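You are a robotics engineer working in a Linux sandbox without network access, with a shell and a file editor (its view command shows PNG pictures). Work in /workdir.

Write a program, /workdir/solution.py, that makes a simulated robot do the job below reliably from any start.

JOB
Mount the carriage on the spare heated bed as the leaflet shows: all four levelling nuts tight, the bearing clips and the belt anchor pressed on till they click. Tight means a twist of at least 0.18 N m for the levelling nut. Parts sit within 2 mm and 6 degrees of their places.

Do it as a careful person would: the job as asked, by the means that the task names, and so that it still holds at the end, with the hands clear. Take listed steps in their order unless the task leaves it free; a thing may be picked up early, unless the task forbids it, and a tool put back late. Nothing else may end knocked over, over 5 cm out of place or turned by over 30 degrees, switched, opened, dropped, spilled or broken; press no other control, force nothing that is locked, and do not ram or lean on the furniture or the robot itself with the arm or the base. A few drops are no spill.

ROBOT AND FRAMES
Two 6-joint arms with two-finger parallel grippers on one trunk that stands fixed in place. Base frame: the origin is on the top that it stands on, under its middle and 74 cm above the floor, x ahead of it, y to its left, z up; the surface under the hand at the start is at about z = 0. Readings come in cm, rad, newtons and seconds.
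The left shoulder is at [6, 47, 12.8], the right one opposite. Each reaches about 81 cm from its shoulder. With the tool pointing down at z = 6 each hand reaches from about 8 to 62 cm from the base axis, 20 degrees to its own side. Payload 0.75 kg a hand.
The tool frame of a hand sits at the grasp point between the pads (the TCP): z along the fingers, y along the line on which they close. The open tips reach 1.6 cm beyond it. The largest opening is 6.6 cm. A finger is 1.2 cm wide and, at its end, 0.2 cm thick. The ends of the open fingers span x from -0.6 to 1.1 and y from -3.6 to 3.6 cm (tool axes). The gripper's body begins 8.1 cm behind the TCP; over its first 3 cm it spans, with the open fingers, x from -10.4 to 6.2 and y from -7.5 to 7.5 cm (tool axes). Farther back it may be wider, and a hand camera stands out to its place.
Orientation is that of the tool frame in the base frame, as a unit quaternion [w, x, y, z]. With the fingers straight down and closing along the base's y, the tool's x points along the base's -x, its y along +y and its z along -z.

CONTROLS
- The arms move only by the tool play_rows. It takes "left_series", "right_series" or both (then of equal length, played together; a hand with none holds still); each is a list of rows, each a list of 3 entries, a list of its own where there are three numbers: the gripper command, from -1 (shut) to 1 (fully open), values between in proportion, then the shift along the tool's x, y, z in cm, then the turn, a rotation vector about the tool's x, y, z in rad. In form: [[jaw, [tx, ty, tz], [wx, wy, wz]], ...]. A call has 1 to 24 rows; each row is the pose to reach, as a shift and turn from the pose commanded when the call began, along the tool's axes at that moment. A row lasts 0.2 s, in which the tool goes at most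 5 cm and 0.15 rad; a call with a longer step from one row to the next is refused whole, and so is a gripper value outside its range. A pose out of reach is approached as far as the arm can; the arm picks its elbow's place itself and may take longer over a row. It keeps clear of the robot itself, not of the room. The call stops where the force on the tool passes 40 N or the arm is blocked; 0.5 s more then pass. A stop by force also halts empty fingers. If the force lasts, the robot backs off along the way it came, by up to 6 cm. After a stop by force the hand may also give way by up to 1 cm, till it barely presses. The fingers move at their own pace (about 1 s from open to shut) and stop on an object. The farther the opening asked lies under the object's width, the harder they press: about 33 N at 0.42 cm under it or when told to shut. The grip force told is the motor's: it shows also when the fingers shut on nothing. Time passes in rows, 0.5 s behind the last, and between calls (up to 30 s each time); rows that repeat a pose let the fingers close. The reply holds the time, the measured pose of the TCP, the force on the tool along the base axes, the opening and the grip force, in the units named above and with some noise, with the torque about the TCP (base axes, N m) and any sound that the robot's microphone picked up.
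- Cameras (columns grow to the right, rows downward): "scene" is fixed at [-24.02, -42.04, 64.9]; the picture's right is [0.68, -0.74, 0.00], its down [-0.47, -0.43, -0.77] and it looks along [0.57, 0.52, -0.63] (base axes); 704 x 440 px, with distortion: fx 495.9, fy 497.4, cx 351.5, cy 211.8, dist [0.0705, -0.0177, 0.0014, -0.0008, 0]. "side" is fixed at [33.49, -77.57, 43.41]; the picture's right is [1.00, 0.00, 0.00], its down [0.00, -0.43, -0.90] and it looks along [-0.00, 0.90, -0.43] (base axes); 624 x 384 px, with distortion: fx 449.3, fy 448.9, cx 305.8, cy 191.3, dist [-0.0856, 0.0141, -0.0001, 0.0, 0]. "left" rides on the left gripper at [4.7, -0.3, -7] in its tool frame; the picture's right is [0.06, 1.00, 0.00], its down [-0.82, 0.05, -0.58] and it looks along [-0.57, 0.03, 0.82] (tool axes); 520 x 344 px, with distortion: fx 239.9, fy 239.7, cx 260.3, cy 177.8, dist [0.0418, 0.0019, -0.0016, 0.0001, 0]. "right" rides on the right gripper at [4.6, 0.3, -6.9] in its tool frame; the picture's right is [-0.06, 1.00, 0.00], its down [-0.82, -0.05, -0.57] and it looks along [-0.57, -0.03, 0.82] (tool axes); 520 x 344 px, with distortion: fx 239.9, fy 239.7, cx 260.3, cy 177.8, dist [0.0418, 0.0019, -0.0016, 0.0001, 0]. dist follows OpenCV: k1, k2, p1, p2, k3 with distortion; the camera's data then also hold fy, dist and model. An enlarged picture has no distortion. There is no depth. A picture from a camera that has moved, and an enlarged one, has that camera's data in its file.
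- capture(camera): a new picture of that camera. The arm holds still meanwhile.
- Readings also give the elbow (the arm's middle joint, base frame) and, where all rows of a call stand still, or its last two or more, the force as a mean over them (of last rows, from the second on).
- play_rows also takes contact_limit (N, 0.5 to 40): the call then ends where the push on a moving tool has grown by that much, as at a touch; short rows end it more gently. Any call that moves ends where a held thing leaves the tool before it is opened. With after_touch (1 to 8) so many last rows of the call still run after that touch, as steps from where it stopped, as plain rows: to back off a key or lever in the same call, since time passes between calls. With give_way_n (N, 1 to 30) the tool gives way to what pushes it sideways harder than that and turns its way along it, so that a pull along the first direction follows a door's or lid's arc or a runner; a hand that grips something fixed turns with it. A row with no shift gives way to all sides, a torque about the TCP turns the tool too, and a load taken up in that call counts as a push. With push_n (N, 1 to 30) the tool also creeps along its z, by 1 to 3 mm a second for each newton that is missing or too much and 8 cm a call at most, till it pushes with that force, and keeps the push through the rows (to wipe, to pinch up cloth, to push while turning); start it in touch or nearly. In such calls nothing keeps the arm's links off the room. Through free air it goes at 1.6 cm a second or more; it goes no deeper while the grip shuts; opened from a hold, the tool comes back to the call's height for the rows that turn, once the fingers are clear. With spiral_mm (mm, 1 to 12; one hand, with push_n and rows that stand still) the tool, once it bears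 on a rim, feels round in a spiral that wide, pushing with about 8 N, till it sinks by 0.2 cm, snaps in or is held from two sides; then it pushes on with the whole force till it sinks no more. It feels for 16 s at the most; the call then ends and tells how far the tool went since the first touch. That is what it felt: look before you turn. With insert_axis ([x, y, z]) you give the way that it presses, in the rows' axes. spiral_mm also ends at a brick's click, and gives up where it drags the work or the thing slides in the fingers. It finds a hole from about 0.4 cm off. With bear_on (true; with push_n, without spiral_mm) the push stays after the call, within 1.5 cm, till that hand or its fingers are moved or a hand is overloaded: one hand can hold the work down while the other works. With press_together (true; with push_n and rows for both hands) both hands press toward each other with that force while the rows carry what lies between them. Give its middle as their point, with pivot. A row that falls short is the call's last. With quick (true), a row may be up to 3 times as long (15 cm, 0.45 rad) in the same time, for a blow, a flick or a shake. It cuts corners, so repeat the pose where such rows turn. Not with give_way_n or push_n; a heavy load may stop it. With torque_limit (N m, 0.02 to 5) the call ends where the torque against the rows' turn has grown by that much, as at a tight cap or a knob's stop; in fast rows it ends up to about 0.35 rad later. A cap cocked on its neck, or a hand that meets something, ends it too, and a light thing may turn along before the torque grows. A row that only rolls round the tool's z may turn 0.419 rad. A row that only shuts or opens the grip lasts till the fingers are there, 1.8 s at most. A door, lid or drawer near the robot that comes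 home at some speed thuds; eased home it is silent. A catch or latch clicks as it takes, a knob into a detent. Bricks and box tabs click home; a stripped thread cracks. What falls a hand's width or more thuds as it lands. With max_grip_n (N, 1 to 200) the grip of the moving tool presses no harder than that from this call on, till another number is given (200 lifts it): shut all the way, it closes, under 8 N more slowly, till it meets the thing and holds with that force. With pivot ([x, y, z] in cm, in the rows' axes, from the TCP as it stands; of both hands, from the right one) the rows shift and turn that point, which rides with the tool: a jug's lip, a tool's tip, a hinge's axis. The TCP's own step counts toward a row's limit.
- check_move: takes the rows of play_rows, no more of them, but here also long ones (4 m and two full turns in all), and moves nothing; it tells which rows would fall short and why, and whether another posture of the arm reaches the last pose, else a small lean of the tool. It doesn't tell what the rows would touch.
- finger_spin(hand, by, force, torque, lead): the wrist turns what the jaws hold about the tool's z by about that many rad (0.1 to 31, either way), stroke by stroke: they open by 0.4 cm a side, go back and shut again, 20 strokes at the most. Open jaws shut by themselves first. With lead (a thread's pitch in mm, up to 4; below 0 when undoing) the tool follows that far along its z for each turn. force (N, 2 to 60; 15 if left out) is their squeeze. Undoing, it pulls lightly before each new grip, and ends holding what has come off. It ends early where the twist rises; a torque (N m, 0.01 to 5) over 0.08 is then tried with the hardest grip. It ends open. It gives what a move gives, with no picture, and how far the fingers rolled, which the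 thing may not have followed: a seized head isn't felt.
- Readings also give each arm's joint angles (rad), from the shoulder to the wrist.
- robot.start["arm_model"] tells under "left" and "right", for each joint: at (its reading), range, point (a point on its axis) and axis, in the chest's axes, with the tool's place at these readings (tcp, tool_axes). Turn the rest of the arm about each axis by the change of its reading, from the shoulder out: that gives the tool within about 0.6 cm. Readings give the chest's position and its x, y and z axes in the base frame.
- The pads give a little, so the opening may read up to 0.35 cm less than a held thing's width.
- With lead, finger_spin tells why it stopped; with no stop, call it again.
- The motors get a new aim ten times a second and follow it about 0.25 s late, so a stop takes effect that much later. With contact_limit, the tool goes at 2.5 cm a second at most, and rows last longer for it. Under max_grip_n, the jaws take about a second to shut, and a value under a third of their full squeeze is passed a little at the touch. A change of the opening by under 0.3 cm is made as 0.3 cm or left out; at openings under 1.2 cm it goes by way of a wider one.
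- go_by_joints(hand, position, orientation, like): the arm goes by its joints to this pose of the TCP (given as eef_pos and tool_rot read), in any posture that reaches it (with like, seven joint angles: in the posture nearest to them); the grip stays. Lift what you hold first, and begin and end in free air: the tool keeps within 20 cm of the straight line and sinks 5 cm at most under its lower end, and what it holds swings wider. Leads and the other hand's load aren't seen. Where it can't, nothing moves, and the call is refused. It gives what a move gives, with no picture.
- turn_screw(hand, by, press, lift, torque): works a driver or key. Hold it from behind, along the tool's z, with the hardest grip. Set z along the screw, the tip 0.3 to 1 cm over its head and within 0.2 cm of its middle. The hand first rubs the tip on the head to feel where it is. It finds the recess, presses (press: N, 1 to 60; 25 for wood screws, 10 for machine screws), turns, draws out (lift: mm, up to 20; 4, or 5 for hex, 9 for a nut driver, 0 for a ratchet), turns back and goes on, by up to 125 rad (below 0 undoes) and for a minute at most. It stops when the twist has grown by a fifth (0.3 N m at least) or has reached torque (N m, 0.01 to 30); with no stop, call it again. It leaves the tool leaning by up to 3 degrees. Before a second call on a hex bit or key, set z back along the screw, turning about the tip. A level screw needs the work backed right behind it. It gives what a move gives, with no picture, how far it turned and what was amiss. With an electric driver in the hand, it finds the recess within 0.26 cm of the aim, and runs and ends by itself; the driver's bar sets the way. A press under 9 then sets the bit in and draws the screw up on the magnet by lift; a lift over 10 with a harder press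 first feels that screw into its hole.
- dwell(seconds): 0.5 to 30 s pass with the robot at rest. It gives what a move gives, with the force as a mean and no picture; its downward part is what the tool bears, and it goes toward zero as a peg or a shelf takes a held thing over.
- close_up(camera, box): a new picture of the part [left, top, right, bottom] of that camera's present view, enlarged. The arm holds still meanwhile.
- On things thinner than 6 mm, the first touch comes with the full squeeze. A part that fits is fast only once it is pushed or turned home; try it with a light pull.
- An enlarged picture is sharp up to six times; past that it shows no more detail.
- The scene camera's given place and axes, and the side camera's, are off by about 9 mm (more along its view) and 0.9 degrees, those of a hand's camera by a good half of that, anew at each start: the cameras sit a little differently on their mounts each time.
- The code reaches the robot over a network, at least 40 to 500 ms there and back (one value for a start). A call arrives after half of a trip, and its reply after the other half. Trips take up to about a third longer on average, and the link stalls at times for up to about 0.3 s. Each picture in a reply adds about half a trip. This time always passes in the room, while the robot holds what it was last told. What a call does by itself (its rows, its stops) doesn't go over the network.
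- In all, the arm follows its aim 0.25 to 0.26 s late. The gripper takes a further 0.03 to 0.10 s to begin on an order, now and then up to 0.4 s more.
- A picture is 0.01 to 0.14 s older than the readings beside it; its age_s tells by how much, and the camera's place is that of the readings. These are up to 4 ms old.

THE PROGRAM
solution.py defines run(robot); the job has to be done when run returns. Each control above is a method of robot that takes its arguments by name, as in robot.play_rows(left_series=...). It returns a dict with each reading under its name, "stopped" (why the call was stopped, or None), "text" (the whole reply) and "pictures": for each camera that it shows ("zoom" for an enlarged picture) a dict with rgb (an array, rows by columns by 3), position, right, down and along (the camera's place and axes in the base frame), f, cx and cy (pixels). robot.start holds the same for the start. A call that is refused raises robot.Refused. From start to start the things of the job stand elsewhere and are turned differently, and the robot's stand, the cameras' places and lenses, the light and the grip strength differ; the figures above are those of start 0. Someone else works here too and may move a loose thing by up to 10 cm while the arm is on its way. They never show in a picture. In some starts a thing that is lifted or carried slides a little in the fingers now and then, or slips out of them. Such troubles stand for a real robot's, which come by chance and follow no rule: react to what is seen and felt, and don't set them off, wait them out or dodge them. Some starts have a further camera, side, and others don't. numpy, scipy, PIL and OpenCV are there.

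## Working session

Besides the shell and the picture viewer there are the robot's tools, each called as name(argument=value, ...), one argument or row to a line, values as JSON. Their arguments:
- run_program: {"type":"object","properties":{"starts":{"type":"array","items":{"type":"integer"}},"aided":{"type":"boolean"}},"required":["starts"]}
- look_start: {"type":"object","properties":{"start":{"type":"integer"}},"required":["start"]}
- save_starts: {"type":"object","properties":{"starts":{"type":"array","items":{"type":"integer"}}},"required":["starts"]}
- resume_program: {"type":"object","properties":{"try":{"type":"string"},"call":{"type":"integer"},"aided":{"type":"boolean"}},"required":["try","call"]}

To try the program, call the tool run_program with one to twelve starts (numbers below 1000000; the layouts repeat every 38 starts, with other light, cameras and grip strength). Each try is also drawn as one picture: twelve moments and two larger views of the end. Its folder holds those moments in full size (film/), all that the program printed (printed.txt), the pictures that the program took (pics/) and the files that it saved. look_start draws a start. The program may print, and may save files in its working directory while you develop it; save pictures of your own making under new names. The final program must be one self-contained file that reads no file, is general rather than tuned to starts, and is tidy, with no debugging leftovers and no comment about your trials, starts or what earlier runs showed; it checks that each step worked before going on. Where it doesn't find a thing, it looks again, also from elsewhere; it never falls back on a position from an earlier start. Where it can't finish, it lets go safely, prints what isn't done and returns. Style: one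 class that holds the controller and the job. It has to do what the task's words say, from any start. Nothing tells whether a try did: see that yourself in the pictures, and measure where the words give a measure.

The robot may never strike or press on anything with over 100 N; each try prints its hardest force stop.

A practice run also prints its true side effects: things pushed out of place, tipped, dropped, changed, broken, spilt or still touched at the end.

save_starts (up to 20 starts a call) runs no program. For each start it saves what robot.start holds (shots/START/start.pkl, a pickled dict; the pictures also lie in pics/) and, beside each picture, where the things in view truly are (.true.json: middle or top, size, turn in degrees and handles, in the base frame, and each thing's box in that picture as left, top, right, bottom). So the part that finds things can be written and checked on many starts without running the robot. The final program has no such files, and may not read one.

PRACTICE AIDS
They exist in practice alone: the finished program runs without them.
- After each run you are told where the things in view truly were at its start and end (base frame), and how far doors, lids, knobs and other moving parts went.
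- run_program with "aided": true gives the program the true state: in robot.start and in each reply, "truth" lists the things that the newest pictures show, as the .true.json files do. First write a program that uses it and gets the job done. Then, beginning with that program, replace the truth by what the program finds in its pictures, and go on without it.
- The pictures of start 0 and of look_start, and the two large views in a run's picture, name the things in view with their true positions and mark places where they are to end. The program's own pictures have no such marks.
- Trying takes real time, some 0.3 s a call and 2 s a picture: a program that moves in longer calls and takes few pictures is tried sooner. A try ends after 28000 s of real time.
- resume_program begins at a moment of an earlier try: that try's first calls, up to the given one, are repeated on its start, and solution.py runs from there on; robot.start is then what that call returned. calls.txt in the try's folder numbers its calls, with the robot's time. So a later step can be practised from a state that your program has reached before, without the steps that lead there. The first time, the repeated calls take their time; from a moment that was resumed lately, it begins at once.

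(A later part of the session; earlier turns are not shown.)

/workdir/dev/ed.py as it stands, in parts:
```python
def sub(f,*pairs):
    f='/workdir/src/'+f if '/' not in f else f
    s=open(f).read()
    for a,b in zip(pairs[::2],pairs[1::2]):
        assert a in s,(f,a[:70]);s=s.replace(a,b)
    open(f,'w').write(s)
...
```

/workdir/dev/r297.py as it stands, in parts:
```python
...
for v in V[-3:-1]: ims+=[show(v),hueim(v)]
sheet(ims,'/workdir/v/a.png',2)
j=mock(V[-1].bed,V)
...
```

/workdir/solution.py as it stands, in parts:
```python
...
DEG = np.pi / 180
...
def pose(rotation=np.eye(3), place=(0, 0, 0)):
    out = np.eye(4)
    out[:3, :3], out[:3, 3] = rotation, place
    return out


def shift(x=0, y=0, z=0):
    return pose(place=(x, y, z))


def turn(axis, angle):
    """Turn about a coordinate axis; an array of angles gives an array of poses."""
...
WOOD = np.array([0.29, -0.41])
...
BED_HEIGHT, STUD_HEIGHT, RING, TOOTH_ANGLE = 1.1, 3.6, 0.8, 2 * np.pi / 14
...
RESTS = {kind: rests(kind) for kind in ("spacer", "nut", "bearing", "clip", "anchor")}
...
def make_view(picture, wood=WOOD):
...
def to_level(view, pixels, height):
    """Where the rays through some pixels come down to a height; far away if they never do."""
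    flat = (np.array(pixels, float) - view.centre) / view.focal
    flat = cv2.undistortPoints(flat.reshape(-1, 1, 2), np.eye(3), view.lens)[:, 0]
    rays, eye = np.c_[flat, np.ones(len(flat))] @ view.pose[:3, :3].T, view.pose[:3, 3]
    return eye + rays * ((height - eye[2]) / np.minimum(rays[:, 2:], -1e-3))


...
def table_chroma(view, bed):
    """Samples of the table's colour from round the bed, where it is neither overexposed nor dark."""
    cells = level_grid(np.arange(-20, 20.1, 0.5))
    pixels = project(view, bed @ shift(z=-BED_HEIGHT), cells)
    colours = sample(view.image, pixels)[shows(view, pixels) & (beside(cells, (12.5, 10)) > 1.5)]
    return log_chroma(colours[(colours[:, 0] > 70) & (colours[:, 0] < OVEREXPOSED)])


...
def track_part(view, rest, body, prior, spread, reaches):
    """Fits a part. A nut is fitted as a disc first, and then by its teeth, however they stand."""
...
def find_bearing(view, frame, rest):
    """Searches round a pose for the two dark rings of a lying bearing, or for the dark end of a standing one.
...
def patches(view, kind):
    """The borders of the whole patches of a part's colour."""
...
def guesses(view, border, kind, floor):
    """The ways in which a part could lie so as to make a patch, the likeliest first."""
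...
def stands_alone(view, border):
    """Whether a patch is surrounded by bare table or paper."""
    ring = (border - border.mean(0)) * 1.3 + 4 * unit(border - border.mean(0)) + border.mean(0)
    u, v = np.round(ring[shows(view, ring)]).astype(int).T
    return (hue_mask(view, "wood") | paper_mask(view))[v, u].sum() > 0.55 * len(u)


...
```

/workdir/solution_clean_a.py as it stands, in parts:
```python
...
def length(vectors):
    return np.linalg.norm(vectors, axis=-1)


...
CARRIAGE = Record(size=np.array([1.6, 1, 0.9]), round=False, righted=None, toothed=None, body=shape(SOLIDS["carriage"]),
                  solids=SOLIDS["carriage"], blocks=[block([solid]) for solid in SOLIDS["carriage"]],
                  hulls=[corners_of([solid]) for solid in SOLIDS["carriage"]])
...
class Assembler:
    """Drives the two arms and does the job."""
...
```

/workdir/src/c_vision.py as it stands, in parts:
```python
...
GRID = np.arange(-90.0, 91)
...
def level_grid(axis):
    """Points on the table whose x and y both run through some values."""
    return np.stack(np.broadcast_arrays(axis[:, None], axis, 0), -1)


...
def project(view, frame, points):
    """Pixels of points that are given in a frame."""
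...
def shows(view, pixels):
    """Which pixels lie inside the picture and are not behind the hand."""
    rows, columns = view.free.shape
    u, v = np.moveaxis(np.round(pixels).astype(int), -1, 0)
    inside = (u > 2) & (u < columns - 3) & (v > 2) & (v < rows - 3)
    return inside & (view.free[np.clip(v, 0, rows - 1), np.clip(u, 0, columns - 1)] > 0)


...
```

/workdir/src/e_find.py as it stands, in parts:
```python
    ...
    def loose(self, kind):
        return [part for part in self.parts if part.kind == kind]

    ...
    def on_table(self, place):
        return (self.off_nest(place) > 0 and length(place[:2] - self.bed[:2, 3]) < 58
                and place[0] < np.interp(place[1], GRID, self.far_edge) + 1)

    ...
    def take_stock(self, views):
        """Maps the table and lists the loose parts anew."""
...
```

```bash
cd /workdir; sed -n 372,400p solution.py; sed -n 428,474p solution.py; sed -n 668,745p solution.py; sed -n '/^KINDS/,/^}/p' solution.py; cat > dev/rp.py <<'E'
import sys,json,glob;sys.path.insert(0,'/workdir')
from solution import *
np.set_printoptions(precision=2,suppress=True,linewidth=200)
def load(d,n,wood=WOOD):
    f=glob.glob(f'/workdir/runs/{d}/pics/{n:03d}_*.png')[0];p=json.load(open(f[:-4]+'.json'));p['rgb']=cv2.imread(f)[...,::-1]
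    return make_view(p,wood)
if __name__=='__main__':
  for n,px in ((1552,(240,175)),(1611,(255,190))):
    v=load('061_start305',n);P=to_level(v,np.array([px],float),0.75)[0];print(n,P)
    for dx,dy in ((0,0),(.8,0),(-.8,0),(0,.8),(0,-.8)):
        fr=shift(P[0]+dx,P[1]+dy,0)
        for rest in RESTS['bearing']:
            s=find_bearing(v,fr,rest)
            fit=track_part(v,rest,rest.body,s.pose,(0.5, 0.5, 0.07, 0.004, 0.004, 0.3),(10,6,3,2))
            print('  ',dx,dy,rest.round,'%.2f'%s.share,s.pose[:2,3],'%.2f'%fit.score,fit.count)
E
OMP_NUM_THREADS=1 python dev/rp.py
```

```text
def level_grid(axis):
    """Points on the table whose x and y both run through some values."""
    return np.stack(np.broadcast_arrays(axis[:, None], axis, 0), -1)


def make_view(picture, wood=WOOD):
    axes = np.array([picture["right"], picture["down"], picture["along"]], float).T
    image = picture["rgb"].astype(np.float32)
    lens = picture.get("dist")
    return Record(image=image, wood=wood, free=np.ones(image.shape[:2], np.uint8),
                  focal=np.array([picture["f"], picture.get("fy", picture["f"])]),
                  centre=np.array([picture["cx"], picture["cy"]]),
                  lens=np.zeros(5) if lens is None else np.array(lens, float),
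                  pose=pose(Rotation.from_matrix(axes).as_matrix(), picture["position"]))


def project(view, frame, points):
    """Pixels of points that are given in a frame."""
    seen = apply(inv(view.pose) @ frame, points)
    x, y = np.moveaxis(np.clip(seen[..., :2] / np.maximum(seen[..., 2:], 1e-3), -4, 4), -1, 0)
    k1, k2, p1, p2, k3 = view.lens
    r = np.minimum(x * x + y * y, 2)
    gain = 1 + r * (k1 + r * (k2 + r * k3))
    bent = [x * gain + 2 * p1 * x * y + p2 * (r + 2 * x * x), y * gain + p1 * (r + 2 * y * y) + 2 * p2 * x * y]
    return np.stack(bent, -1) * view.focal + view.centre




def log_chroma(colours):
    logs = np.log(colours + 6)
    return np.stack([logs[..., 0] - logs[..., 1], logs[..., 2] - logs[..., 1]], -1)


def table_chroma(view, bed):
    """Samples of the table's colour from round the bed, where it is neither overexposed nor dark."""
    cells = level_grid(np.arange(-20, 20.1, 0.5))
    pixels = project(view, bed @ shift(z=-BED_HEIGHT), cells)
    colours = sample(view.image, pixels)[shows(view, pixels) & (beside(cells, (12.5, 10)) > 1.5)]
    return log_chroma(colours[(colours[:, 0] > 70) & (colours[:, 0] < OVEREXPOSED)])


def hue_distances(view, colours):
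    """How far colours lie from each material of CHROMA."""
    chroma = (log_chroma(colours) - view.wood).astype(np.float32)[..., None, :]
    start, end = np.array(list(CHROMA.values()), np.float32).transpose(1, 0, 2)
    # A part is pale only where it shines; in the shade such a colour is wood that the part lights up.
    shade = np.clip(np.log(np.percentile(view.image[::4, ::4, 0], 75) / (colours[..., 0] + 6)), 0, 1)[..., None]
    burnt = colours[..., None, :2] > OVEREXPOSED
    along = ((chroma - start) * (end - start)).sum(-1) / length(end - start) ** 2
    along = np.clip(along, 0.7 * shade * np.equal(HUES, "clip"),
                    1 + (shade - 0.4 * burnt[..., 0]) * np.equal(HUES, "wood"))
    miss = chroma - start - along[..., None] * (end - start)
    # An overexposed red or green may truly be brighter than it reads.
    return length(np.where(burnt & (miss * (1, -1) < 0), 0.25 * miss, miss))


def hue_mask(view, name):
    """The pixels that have a material's colour."""
    if not hasattr(view, "hues"):
        distances = hue_distances(view, cv2.GaussianBlur(view.image, (0, 0), 0.8))
        view.hues = np.where(distances.min(2) < 0.3, distances.argmin(2), -1)
    return (view.hues == HUES.index(name)).astype(np.uint8) & view.free


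def paper_mask(view):
    """The pixels of wide white things."""
    wood, green = hue_mask(view, "wood") > 0, view.image[..., 1]
    white = hue_mask(view, "bearing") & (green > (1.25 * np.median(green[wood]) if wood.any() else 150))
    size = 2 * int(0.6 * view.focal[0] / view.pose[2, 3]) + 1
    white = cv2.morphologyEx(white, cv2.MORPH_CLOSE, np.ones((3, 3)))
    return cv2.dilate(cv2.morphologyEx(white, cv2.MORPH_OPEN, np.ones((size, size))), np.ones((5, 5)))




def patches(view, kind):
    """The borders of the whole patches of a part's colour."""
    mask = hue_mask(view, kind) & ~paper_mask(view) if kind == "bearing" else hue_mask(view, kind)
    mask = cv2.morphologyEx(mask, cv2.MORPH_OPEN, np.ones((3, 3)))
    if kind == "bearing":
        mask = cv2.morphologyEx(mask, cv2.MORPH_CLOSE, np.ones((5, 5)))
    clear = cv2.erode(view.free, np.ones((3, 3)), borderValue=0)
    for border in cv2.findContours(mask, cv2.RETR_LIST, cv2.CHAIN_APPROX_NONE)[0]:
        if cv2.contourArea(border, True) < -20 and clear[border[:, 0, 1], border[:, 0, 0]].mean() > 0.93:
            yield border[:, 0]


def overlap(view, border, rest, frame):
    """Slides a part over its floor to cover a patch. Gives the pose and the share that they have in common."""
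    scale, middle = 48 / np.ptp(border, axis=0).max(), border.mean(0)

    def paint(polygons):
        canvas = np.zeros((96, 96), np.uint8)
        for polygon in polygons:
            cv2.fillPoly(canvas, [np.round(((polygon - middle) * scale + 48) * 16).astype(np.int32)], 1, shift=4)
        return canvas

    def centre(canvas):
        moments = cv2.moments(canvas, True)
        return (np.array([moments["m10"], moments["m01"]]) / max(moments["m00"], 1) - 48) / scale + middle

    patch = cv2.dilate(paint([border]), np.ones((int(scale / 2) * 2 + 1,) * 2))
    for _ in range(2):
        covered = paint([cv2.convexHull(project(view, frame, hull).astype(np.float32))[:, 0] for hull in rest.hulls])
        ends = to_level(view, [centre(patch), centre(covered)], frame[2, 3] + rest.size[2] / 2)
        frame = shift(*ends[0] - ends[1]) @ frame
    return frame, (patch & covered).sum() / (patch | covered).sum()


def guesses(view, border, kind, floor):
    """The ways in which a part could lie so as to make a patch, the likeliest first."""
    middle = to_level(view, [border.mean(0)], floor + 0.8)[0]
    depth = apply(inv(view.pose), middle)[2]
    pixel_area = depth ** 3 / view.focal[0] ** 2 / length(middle - view.pose[:3, 3])
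    area = (cv2.contourArea(border) + len(border) / 2) * pixel_area
    if not (3 < area < 14 if kind == "nut" else 1.3 < area < 9):
        return []
    found = []
    for rest in RESTS[kind]:
        for first in (0, 180)[:1 + rest.lopsided]:
            angles = [0] if rest.round else np.arange(first, first + 180, 12) * DEG
            fits = [overlap(view, border, rest, shift(*middle[:2], floor) @ turn(Z, angle)) for angle in angles]
            frame, share = max(fits, key=lambda fit: fit[1])
            found.append(Record(kind=kind, rest=rest, pose=frame, share=share))
    return sorted(found, key=lambda guess: -guess.share)


def coloured_spots(views, kind):
    """The places at which several pictures agree on something of a part's colour, the surest first."""
    centres, spots = [], []
    for view in views:
        _, _, stats, middles = cv2.connectedComponentsWithStats(hue_mask(view, kind))
        centres.append(middles[1:][stats[1:, cv2.CC_STAT_AREA] > (view.focal[0] / 30) ** 2])
    for view, own in zip(views, centres):
        for centre in own:
            ray = np.concatenate([to_level(view, [centre], height) for height in np.arange(0.5, 6, 0.1)])
            misses = [length(project(other, np.eye(4), ray)[:, None] - theirs).min(1) / other.focal[0]
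                      for other, theirs in zip(views, centres) if len(theirs)]
            support = np.exp(-(np.array(misses) / 0.04) ** 2).sum(0)
            spots.append((support.max(), ray[support.argmax()]))
    return [place for support, place in sorted(spots, key=lambda spot: -spot[0]) if support > 2.3]


def stands_alone(view, border):
    """Whether a patch is surrounded by bare table or paper."""
    ring = (border - border.mean(0)) * 1.3 + 4 * unit(border - border.mean(0)) + border.mean(0)
    u, v = np.round(ring[shows(view, ring)]).astype(int).T
    return (hue_mask(view, "wood") | paper_mask(view))[v, u].sum() > 0.55 * len(u)


def far_edge(views, nearest):
KINDS = {
    "spacer": Record(spins=(), leans=LEANS[:5], height=0.6, pad=0.3, turns=ANY_TURN, score=0.5,
                     entry=3.6, inside=3.1, play=(0.1, 0.1), snaps=False, leeway=(0.4, 0.4, 0.4)),
    "carriage": Record(spins=(0, 180), leans=(0,), height=0.12, pad=0.35, turns=HALF_TURN, score=0.6,
                       entry=1.8, inside=1.47, play=(0.1, 0.1), snaps=False, leeway=(0.4, 0.4, 0.3)),
    "nut": Record(spins=(), leans=LEANS[:5], height=0.3, pad=0.3, turns=ANY_TURN, score=0.5,
                  entry=1.4, inside=1.07, play=(0.1, 0.1), snaps=False),
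    "bearing": Record(spins=(0, 180), leans=LEANS[:3], height=0.65, pad=0.38, turns=HALF_TURN, score=0.55,
                      entry=0.4, inside=0.18, play=(0.3, 0.06), snaps=False, leeway=(0.25, 0.16, 0.2)),
    "clip": Record(spins=(90, 270), leans=(0,), height=0.8, pad=0.3, turns=HALF_TURN, score=0.5,
                   entry=0.6, inside=0.3, play=(0.2, 0.05), snaps=True),
    "anchor": Record(spins=(0, 90, 180, 270), leans=(0,), height=0.9, pad=0.3, turns=HALF_TURN, score=0.5,
                     entry=0.9, inside=0.3, play=(0.07, 0.07), snaps=True),
}
1552 [  8.09 -15.48   0.75]
   0 0 False 0.41 [  7.97 -15.48] 0.97 67
   0 0 True 0.26 [  8.15 -15.12] 0.26 13
   0.8 0 False 0.36 [  7.93 -15.54] 0.97 67
   0.8 0 True 0.25 [  8.11 -15.12] 0.28 14
   -0.8 0 False 0.59 [  7.95 -15.48] 0.97 67
   -0.8 0 True 0.27 [  8.13 -15.12] 0.29 14
   0 0.8 False 0.28 [  7.97 -15.16] 0.73 48
   0 0.8 True 0.25 [  8.15 -15.16] 0.28 17
   0 -0.8 False 0.53 [  7.97 -15.5 ] 0.97 67
   0 -0.8 True 0.23 [  8.09 -16.52] 0.23 12
1611 [  6.33 -15.05   0.75]
   0 0 False 0.21 [  6.27 -14.87] 0.29 21
   0 0 True 0.18 [  5.79 -14.93] 0.40 25
   0.8 0 False 0.15 [  6.29 -15.05] 0.35 31
   0.8 0 True 0.15 [  7.13 -15.23] 0.22 13
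   -0.8 0 False 0.35 [  6.25 -14.93] 0.61 39
   -0.8 0 True 0.19 [  5.83 -14.93] 0.31 17
   0 0.8 False 0.16 [  6.33 -15.33] 0.48 36
   0 0.8 True 0.19 [  5.79 -14.97] 0.31 17
   0 -0.8 False 0.47 [  6.27 -14.95] 0.62 40
   0 -0.8 True 0.17 [  5.85 -15.85] 0.36 18
```

```bash
cd /workdir; sed -n 1419,1491p solution.py; sed -n 1784,1793p solution.py; sed -n 1931,1943p solution.py; cat > dev/rp2.py <<'E'
from rp import *
d='061_start305'
bed=shift(29.7,13.1,BED_HEIGHT)@turn(Z,90*DEG)
w=np.median(np.concatenate([table_chroma(load(d,n),bed) for n in (57,60,63,65,72,75,77,80)]),0);print(w,WOOD)
ims=[]
for n in (83,1329,1331,1333):
    v=load(d,n,w)
    for b in patches(v,'bearing'):
        g=guesses(v,b,'bearing',0)
        if g: print(n,b.mean(0),g[0].pose[:2,3],'%.2f'%g[0].share,stands_alone(v,b))
    c=np.array([(90,130,170),(120,0,255),(0,0,130),(0,255,255),(0,130,255),(255,0,0),(230,230,230),(0,0,0)],np.uint8)
    ims.append(np.hstack([v.image[:140,:,::-1].astype(np.uint8),c[v.hues][:140]]))
cv2.imwrite('/workdir/v/a.png',cv2.resize(np.vstack(ims),None,fx=1.6,fy=1.6,interpolation=0))
E
cd dev; OMP_NUM_THREADS=1 python rp2.py
```

```text
    def blocks(self, besides=None):
        """The blocks of all that stands on the table."""
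        things = [(self.bed @ part.pose, part.rest.blocks) for part in self.mounted] + [(self.bed, BED_BLOCKS)]
        things += [(part.pose, part.rest.blocks) for part in self.parts if part is not besides]
        return [(place @ frame, *sizes) for place, blocks in things for frame, *sizes in blocks]

    @staticmethod
    def grips(name, rest, direct):
        """Ways to hold a part, each with the tool's pose in the part's frame.

        A direct grip is for fitting the part, or for righting it if it has tipped over. Any other just moves it.
        """
        kind, skews, grips = KINDS[name], SKEWS[:1], []
        spins, leans, heights = range(0, 360, 15) if rest.round else kind.spins, kind.leans, [kind.height]
        if not direct:
            spins = spins if rest.round else (rest.side, (rest.side + 180) % 360) if rest.righted else (0, 90, 180, 270)
            skews = SKEWS[:1] if name == "nut" else SKEWS[:3] if rest.round else SKEWS
            leans, heights = LEANS, [max(0.3, rest.size[2] - 1.15), rest.size[2] - 0.55]
        elif rest.righted:
            skews = product(range(-180, 180, 15), [0]) if rest.round else SKEWS[::3]
            spins, leans = (rest.side,), (RIGHTING_LEAN,)
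            heights = [np.clip(rest.size[2] / 2 - 0.5, 0.15, 0.95)]
        for height, (turned, tipped), lean, spin in product(heights, skews, leans, spins):
            tips = shift(z=height + 0.5 * abs(np.sin(lean * DEG)) + abs(tipped) / 60) @ turn(Z, spin * DEG)
            skew = tips @ turn(Z, turned * DEG) @ turn(X, tipped * DEG) @ inv(tips)
            cost = (abs(lean) / 10 + ((spin not in kind.spins) + abs(turned) / 4) * (not rest.round) + abs(tipped) / 4
                    + 4 * (height > heights[0]))
            grips.append(Record(tool=skew @ tips @ turn(Y, lean * DEG) @ DOWN @ shift(-kind.pad, 0, -TIP[2]), skew=skew,
                                width=rest.size[0 if spin % 180 == 90 else 1], style=(lean, 0 if rest.round else spin),
                                height=height, deeper=0.15 if direct else height - 0.1, cost=cost))
        return grips

    def seat_grips(self, hand, kind, seat):
        """The fitting grips with which a hand can bring a part to a seat."""
        grips, costs = self.grips(kind, CARRIAGE if kind == "carriage" else RESTS[kind][0], True), {}
        for grip in grips:
            if grip.style not in costs:
                place = self.best_turn(hand, kind, inv(grip.tool), self.bed @ seat)
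                steady = place is not None and self.solve(hand, place @ grip.tool)[2] > STEADY_ELBOW
                costs[grip.style] = self.effort(hand, place @ grip.tool) if steady else np.inf
            grip.cost += costs[grip.style]
        return [grip for grip in grips if np.isfinite(grip.cost)]

    def reaches(self, hand, tool, opening, blocks=()):
        """Whether a hand can come down to a pose with room to spare."""
        above = shift(z=4) @ tool
        return (self.solve(hand, tool) is not None and self.solve(hand, above) is not None
                and self.clearance(tool, opening, blocks) > 0.2 and self.clearance(above, opening) > 0.2)

    def effort(self, hand, tool):
        """Prefers a wrist near the middle of its range and an arm that isn't stretched."""
        joints = self.solve(hand, tool)
        if joints is None:
            return np.inf
        return 0.2 * abs(joints[5]) + 0.5 * abs(joints[3]) + 5 * max(0, STEADY_ELBOW + 0.15 - joints[2])

    def failures_at(self, part):
        return [failure for failure in self.failures if length(failure.place - part.pose[:2, 3]) < 2.5]

    def best_grip(self, hand, part, grips, blocks=None):
        """Of some grips, the one that is easiest where the part lies, or None."""
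        blocks = self.blocks(part) if blocks is None else blocks
        near = [block for block in blocks if length(block[0][:2, 3] - part.pose[:2, 3]) < 14 + max(block[1])]
        best, failed = None, [(failure.hand, failure.style) for failure in self.failures_at(part)]
        for grip in grips:
            tool, opening = part.pose @ grip.tool, grip.width + JAW_GAP
            if (best is None or grip.cost < best.cost) and self.reaches(hand, tool, opening, near):
                cost = grip.cost + self.effort(hand, tool) + 2 * max(0, 0.7 - self.clearance(tool, opening, near))
                cost += 2 * len(failed) + 3 * failed.count((hand, grip.style))
                if best is None or cost < best.cost:
                    best = Record(**{**vars(grip), "cost": cost})
        return best

    def snap_on(self, hand):
        """Presses the held part harder and harder until it clicks, and then home. Tells whether it stays on."""
        for force in (10, 16, 22, 27, 31, 34):
            self.press(hand, force)
            if self.snapped:
                self.press(hand, force)
                break
        self.relax(hand)
        return self.snapped

    def make_fast(self, hand, part):
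        """Tells whether a part that has been let go sits as it should: a nut tight, and any other in its place."""
        if KINDS[part.kind].snaps:
            return self.snapped
        error = self.misfit(hand, part)
        if part.kind == "nut":
            if error is None or error[2] > 0.6 * THREAD_LENGTH:
                return self.screw_down(part)
            part.rest = UPTURNED_NUT
            return False
        return (error is not None and (np.abs(error[:3]) < KINDS[part.kind].leeway).all()
                and tilt(twist(error)) < 3.3 * DEG)

[ 0.3  -0.45] [ 0.29 -0.41]
83 [412.45 331.45] [68.11 25.93] 0.70 False
83 [137.   331.17] [ 68.84 -45.63] 0.76 True
83 [342.89 322.86] [64.33  7.4 ] 0.72 False
83 [327.38 322.58] [64.39  3.52] 0.76 False
83 [418. 322.] [62.97 25.44] 0.77 False
83 [394.22 316.13] [60.49 18.92] 0.70 False
83 [387.   301.85] [53.91 15.27] 0.78 True
83 [241.09 265.66] [ 40.94 -17.37] 0.71 True
83 [373.15 268.2 ] [40.83  8.49] 0.52 False
83 [306.21 259.88] [38.91 -4.77] 0.76 True
83 [255.05  87.84] [  6.36 -14.49] 0.69 True
1329 [212.98  78.04] [  6.42 -14.49] 0.68 True
1331 [ 16.09 222.67] [51.9 13.4] 0.64 True
1331 [374.28  52.98] [  0.01 -14.72] 0.50 True
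1331 [315.22  40.86] [  6.15 -15.48] 0.67 True
1333 [ 19.51 188.8 ] [58.43  5.64] 0.72 False
1333 [ 41.95 171.22] [53.97  1.97] 0.19 False
1333 [331.78  64.57] [ 15.42 -13.58] 0.55 True
1333 [374.67  53.01] [ 11.06 -14.61] 0.53 True
1333 [432.2   35.54] [  5.86 -16.24] 0.63 True
1333 [303.41  28.76] [ 18.85 -16.53] 0.35 True
```

View /workdir/v/a.png

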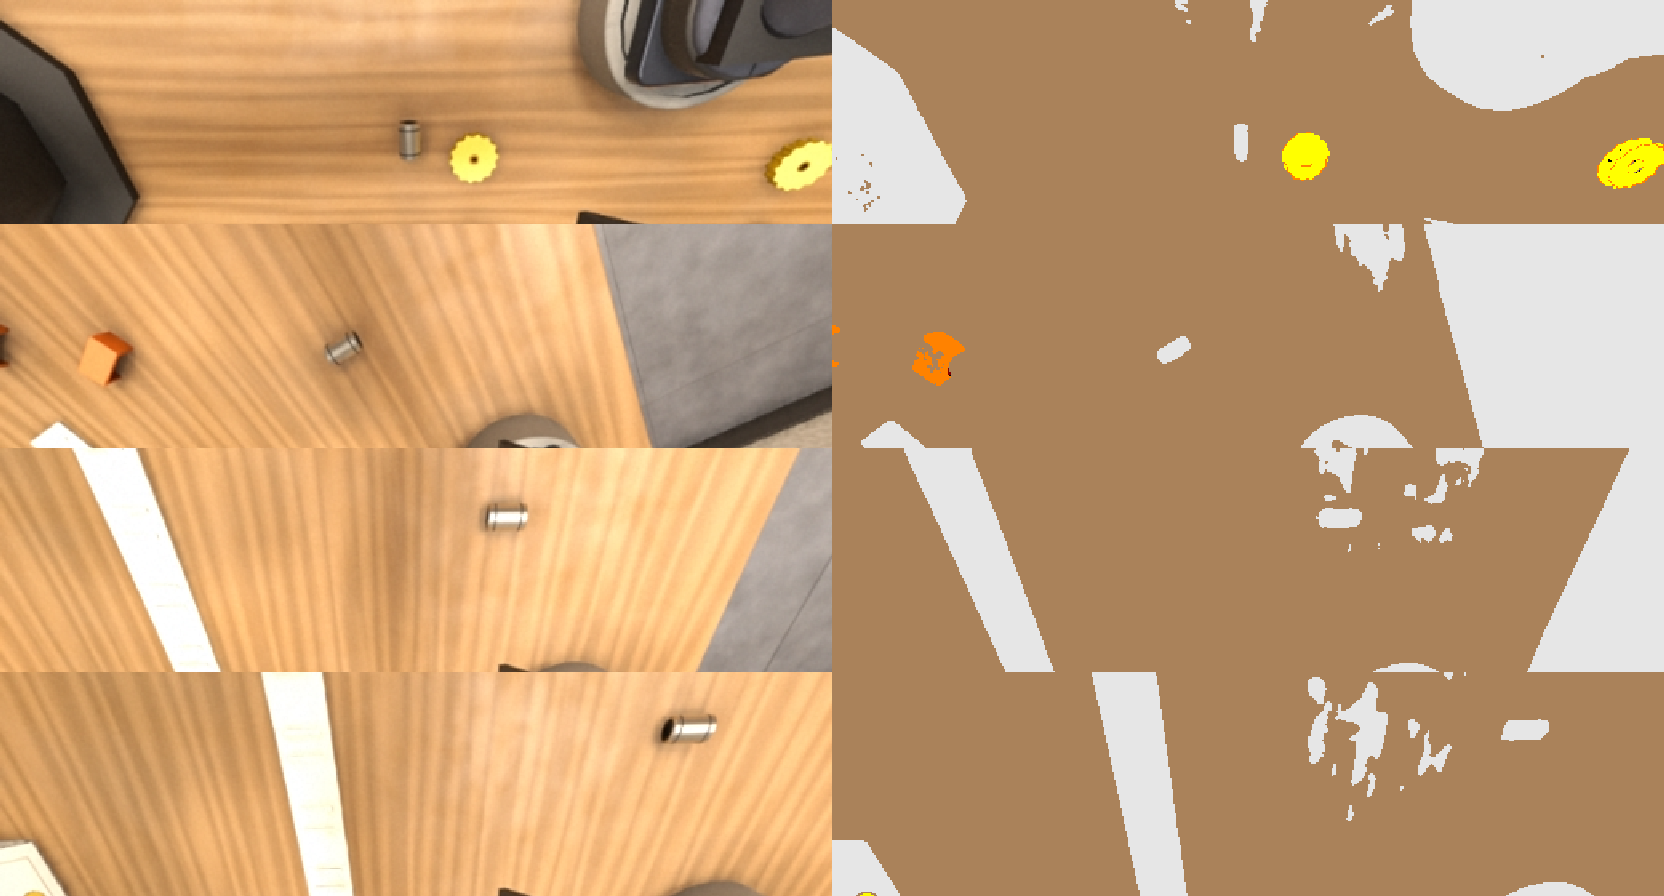

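```bash
cd /workdir; cp -r src src_061; sed -n '/^def shows/,/^def sample/p' src/c_vision.py; grep -n "def take_stock" -A14 src/e_find.py; grep -n "take_stock" src/*.py; cat dev/ed.py
```

```text
def shows(view, pixels):
    """Which pixels lie inside the picture and are not behind the hand."""
    rows, columns = view.free.shape
    u, v = np.moveaxis(np.round(pixels).astype(int), -1, 0)
    inside = (u > 2) & (u < columns - 3) & (v > 2) & (v < rows - 3)
    return inside & (view.free[np.clip(v, 0, rows - 1), np.clip(u, 0, columns - 1)] > 0)


def sample(image, pixels):
52:    def take_stock(self, views):
53-        """Maps the table and lists the loose parts anew."""
54-        self.parts = self.loose("carriage")
55-        for view in views:
56-            view.unknown = view.free & ~self.known_work(view)
57-        if not self.surveys:
58-            self.far_edge, self.bare = far_edge(views, self.bed[0, 3] + 13), bare_table(views)
59-        self.surveys += 1
60-        for view in views:
61-            self.notice(view)
62-
63-    def find_carriage(self, *near):
64-        """Looks near some places, then over the left of the table and the bed, until the carriage is seen."""
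65-        self.parts = [part for part in self.parts if part.kind != "carriage"]
66-        places = [*near, (27, 42), (20, 44), (36, 42), (26, 32), (40, 30), (48, 44), self.bed[:2, 3]]
src/e_find.py:52:    def take_stock(self, views):
src/e_find.py:82:        self.take_stock(views)
src/g_place.py:273:        self.take_stock(views)
def sub(f,*pairs):
    f='/workdir/src/'+f if '/' not in f else f
    s=open(f).read()
    for a,b in zip(pairs[::2],pairs[1::2]):
        assert a in s,(f,a[:70]);s=s.replace(a,b)
    open(f,'w').write(s)
def between(f,a,b,new):
    f='/workdir/src/'+f if '/' not in f else f
    s=open(f).read();i=s.index(a);j=len(s) if b is None else s.index(b,i+1)
    open(f,'w').write(s[:i]+new+s[j:])
```

```bash
cd /workdir/dev; python - <<'E'
from ed import *
sub('e_find.py','''        """Maps the table and lists the loose parts anew."""
        self.parts = self.loose("carriage")
''','''        """Maps the table and lists the loose parts anew, but for those that the pictures don't show well."""
        def shown(part):
            return any(shows(view, project(view, part.pose, level_grid(np.array([-2.5, 0, 2.5])))).all()
                       for view in views if length(part.pose[:3, 3] - view.pose[:3, 3]) < 40)

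        self.parts = [part for part in self.parts
                      if part.rest is CARRIAGE or self.on_table(part.pose[:3, 3]) and not shown(part)]
''')
E
cd ..; ./mk.sh full; cat dev/ev.sh; cat > dev/rp3.py <<'E'
from rp import *
d='061_start305'
j=Assembler.__new__(Assembler);j.say=lambda *a,**k:0;j.bed=shift(29.7,13.1,BED_HEIGHT)@turn(Z,90*DEG);j.parts=[];j.mounted=[];j.surveys=0;j.far_edge=np.full(len(GRID),50.)
w=np.array([.3,-.45])
for ns in ((83,86,88,90,92),(854,856,858,860,862),(1228,1231,1233,1235,1237)):
    try: V=[load(d,n,w) for n in ns]
    except IndexError: print('missing',ns);continue
    j.take_stock(V);print([(p.kind[:2],*p.pose[:2,3].round().tolist()) for p in j.parts])
E
cd dev; OMP_NUM_THREADS=1 python rp3.py
```

```text
2064 dev/job.py
#!/bin/bash
for d in /workdir/runs/$1_start*; do echo "== ${d##*start}: $(grep -c 'fitted' $d/dev.txt) fitted; $(grep -oE 'SLIP the \w+|AMISS \w+|SET ASIDE \w+|SEARCH \w+|ASTRAY|missed|RIDING|FALLEN \w+|DRAG |NO ROOM' $d/dev.txt | sort | uniq -c | tr -s ' \n' ' ')"; done
[('nu', 21.0, -4.0), ('nu', 8.0, -10.0), ('be', 7.0, -15.0), ('cl', 28.0, -27.0), ('sp', 42.0, -0.0), ('sp', 40.0, -14.0), ('sp', 34.0, -28.0), ('sp', 28.0, -1.0), ('nu', 42.0, -6.0), ('be', 40.0, -20.0), ('be', 37.0, -7.0), ('cl', 41.0, -30.0), ('cl', 53.0, -19.0), ('cl', 46.0, 2.0), ('cl', 38.0, -33.0), ('an', 44.0, 6.0), ('cl', 45.0, 0.0)]
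[('nu', 8.0, -10.0), ('be', 7.0, -15.0), ('sp', 34.0, -28.0), ('cl', 41.0, -30.0), ('cl', 38.0, -33.0), ('nu', 9.0, 13.0), ('be', 30.0, -19.0), ('cl', 28.0, -26.0), ('nu', 21.0, 29.0), ('be', 38.0, -7.0), ('be', 40.0, -20.0), ('be', 15.0, 13.0), ('cl', 46.0, -1.0), ('an', 44.0, 5.0), ('be', 52.0, 13.0), ('cl', 54.0, -19.0)]
missing (1228, 1231, 1233, 1235, 1237)
```

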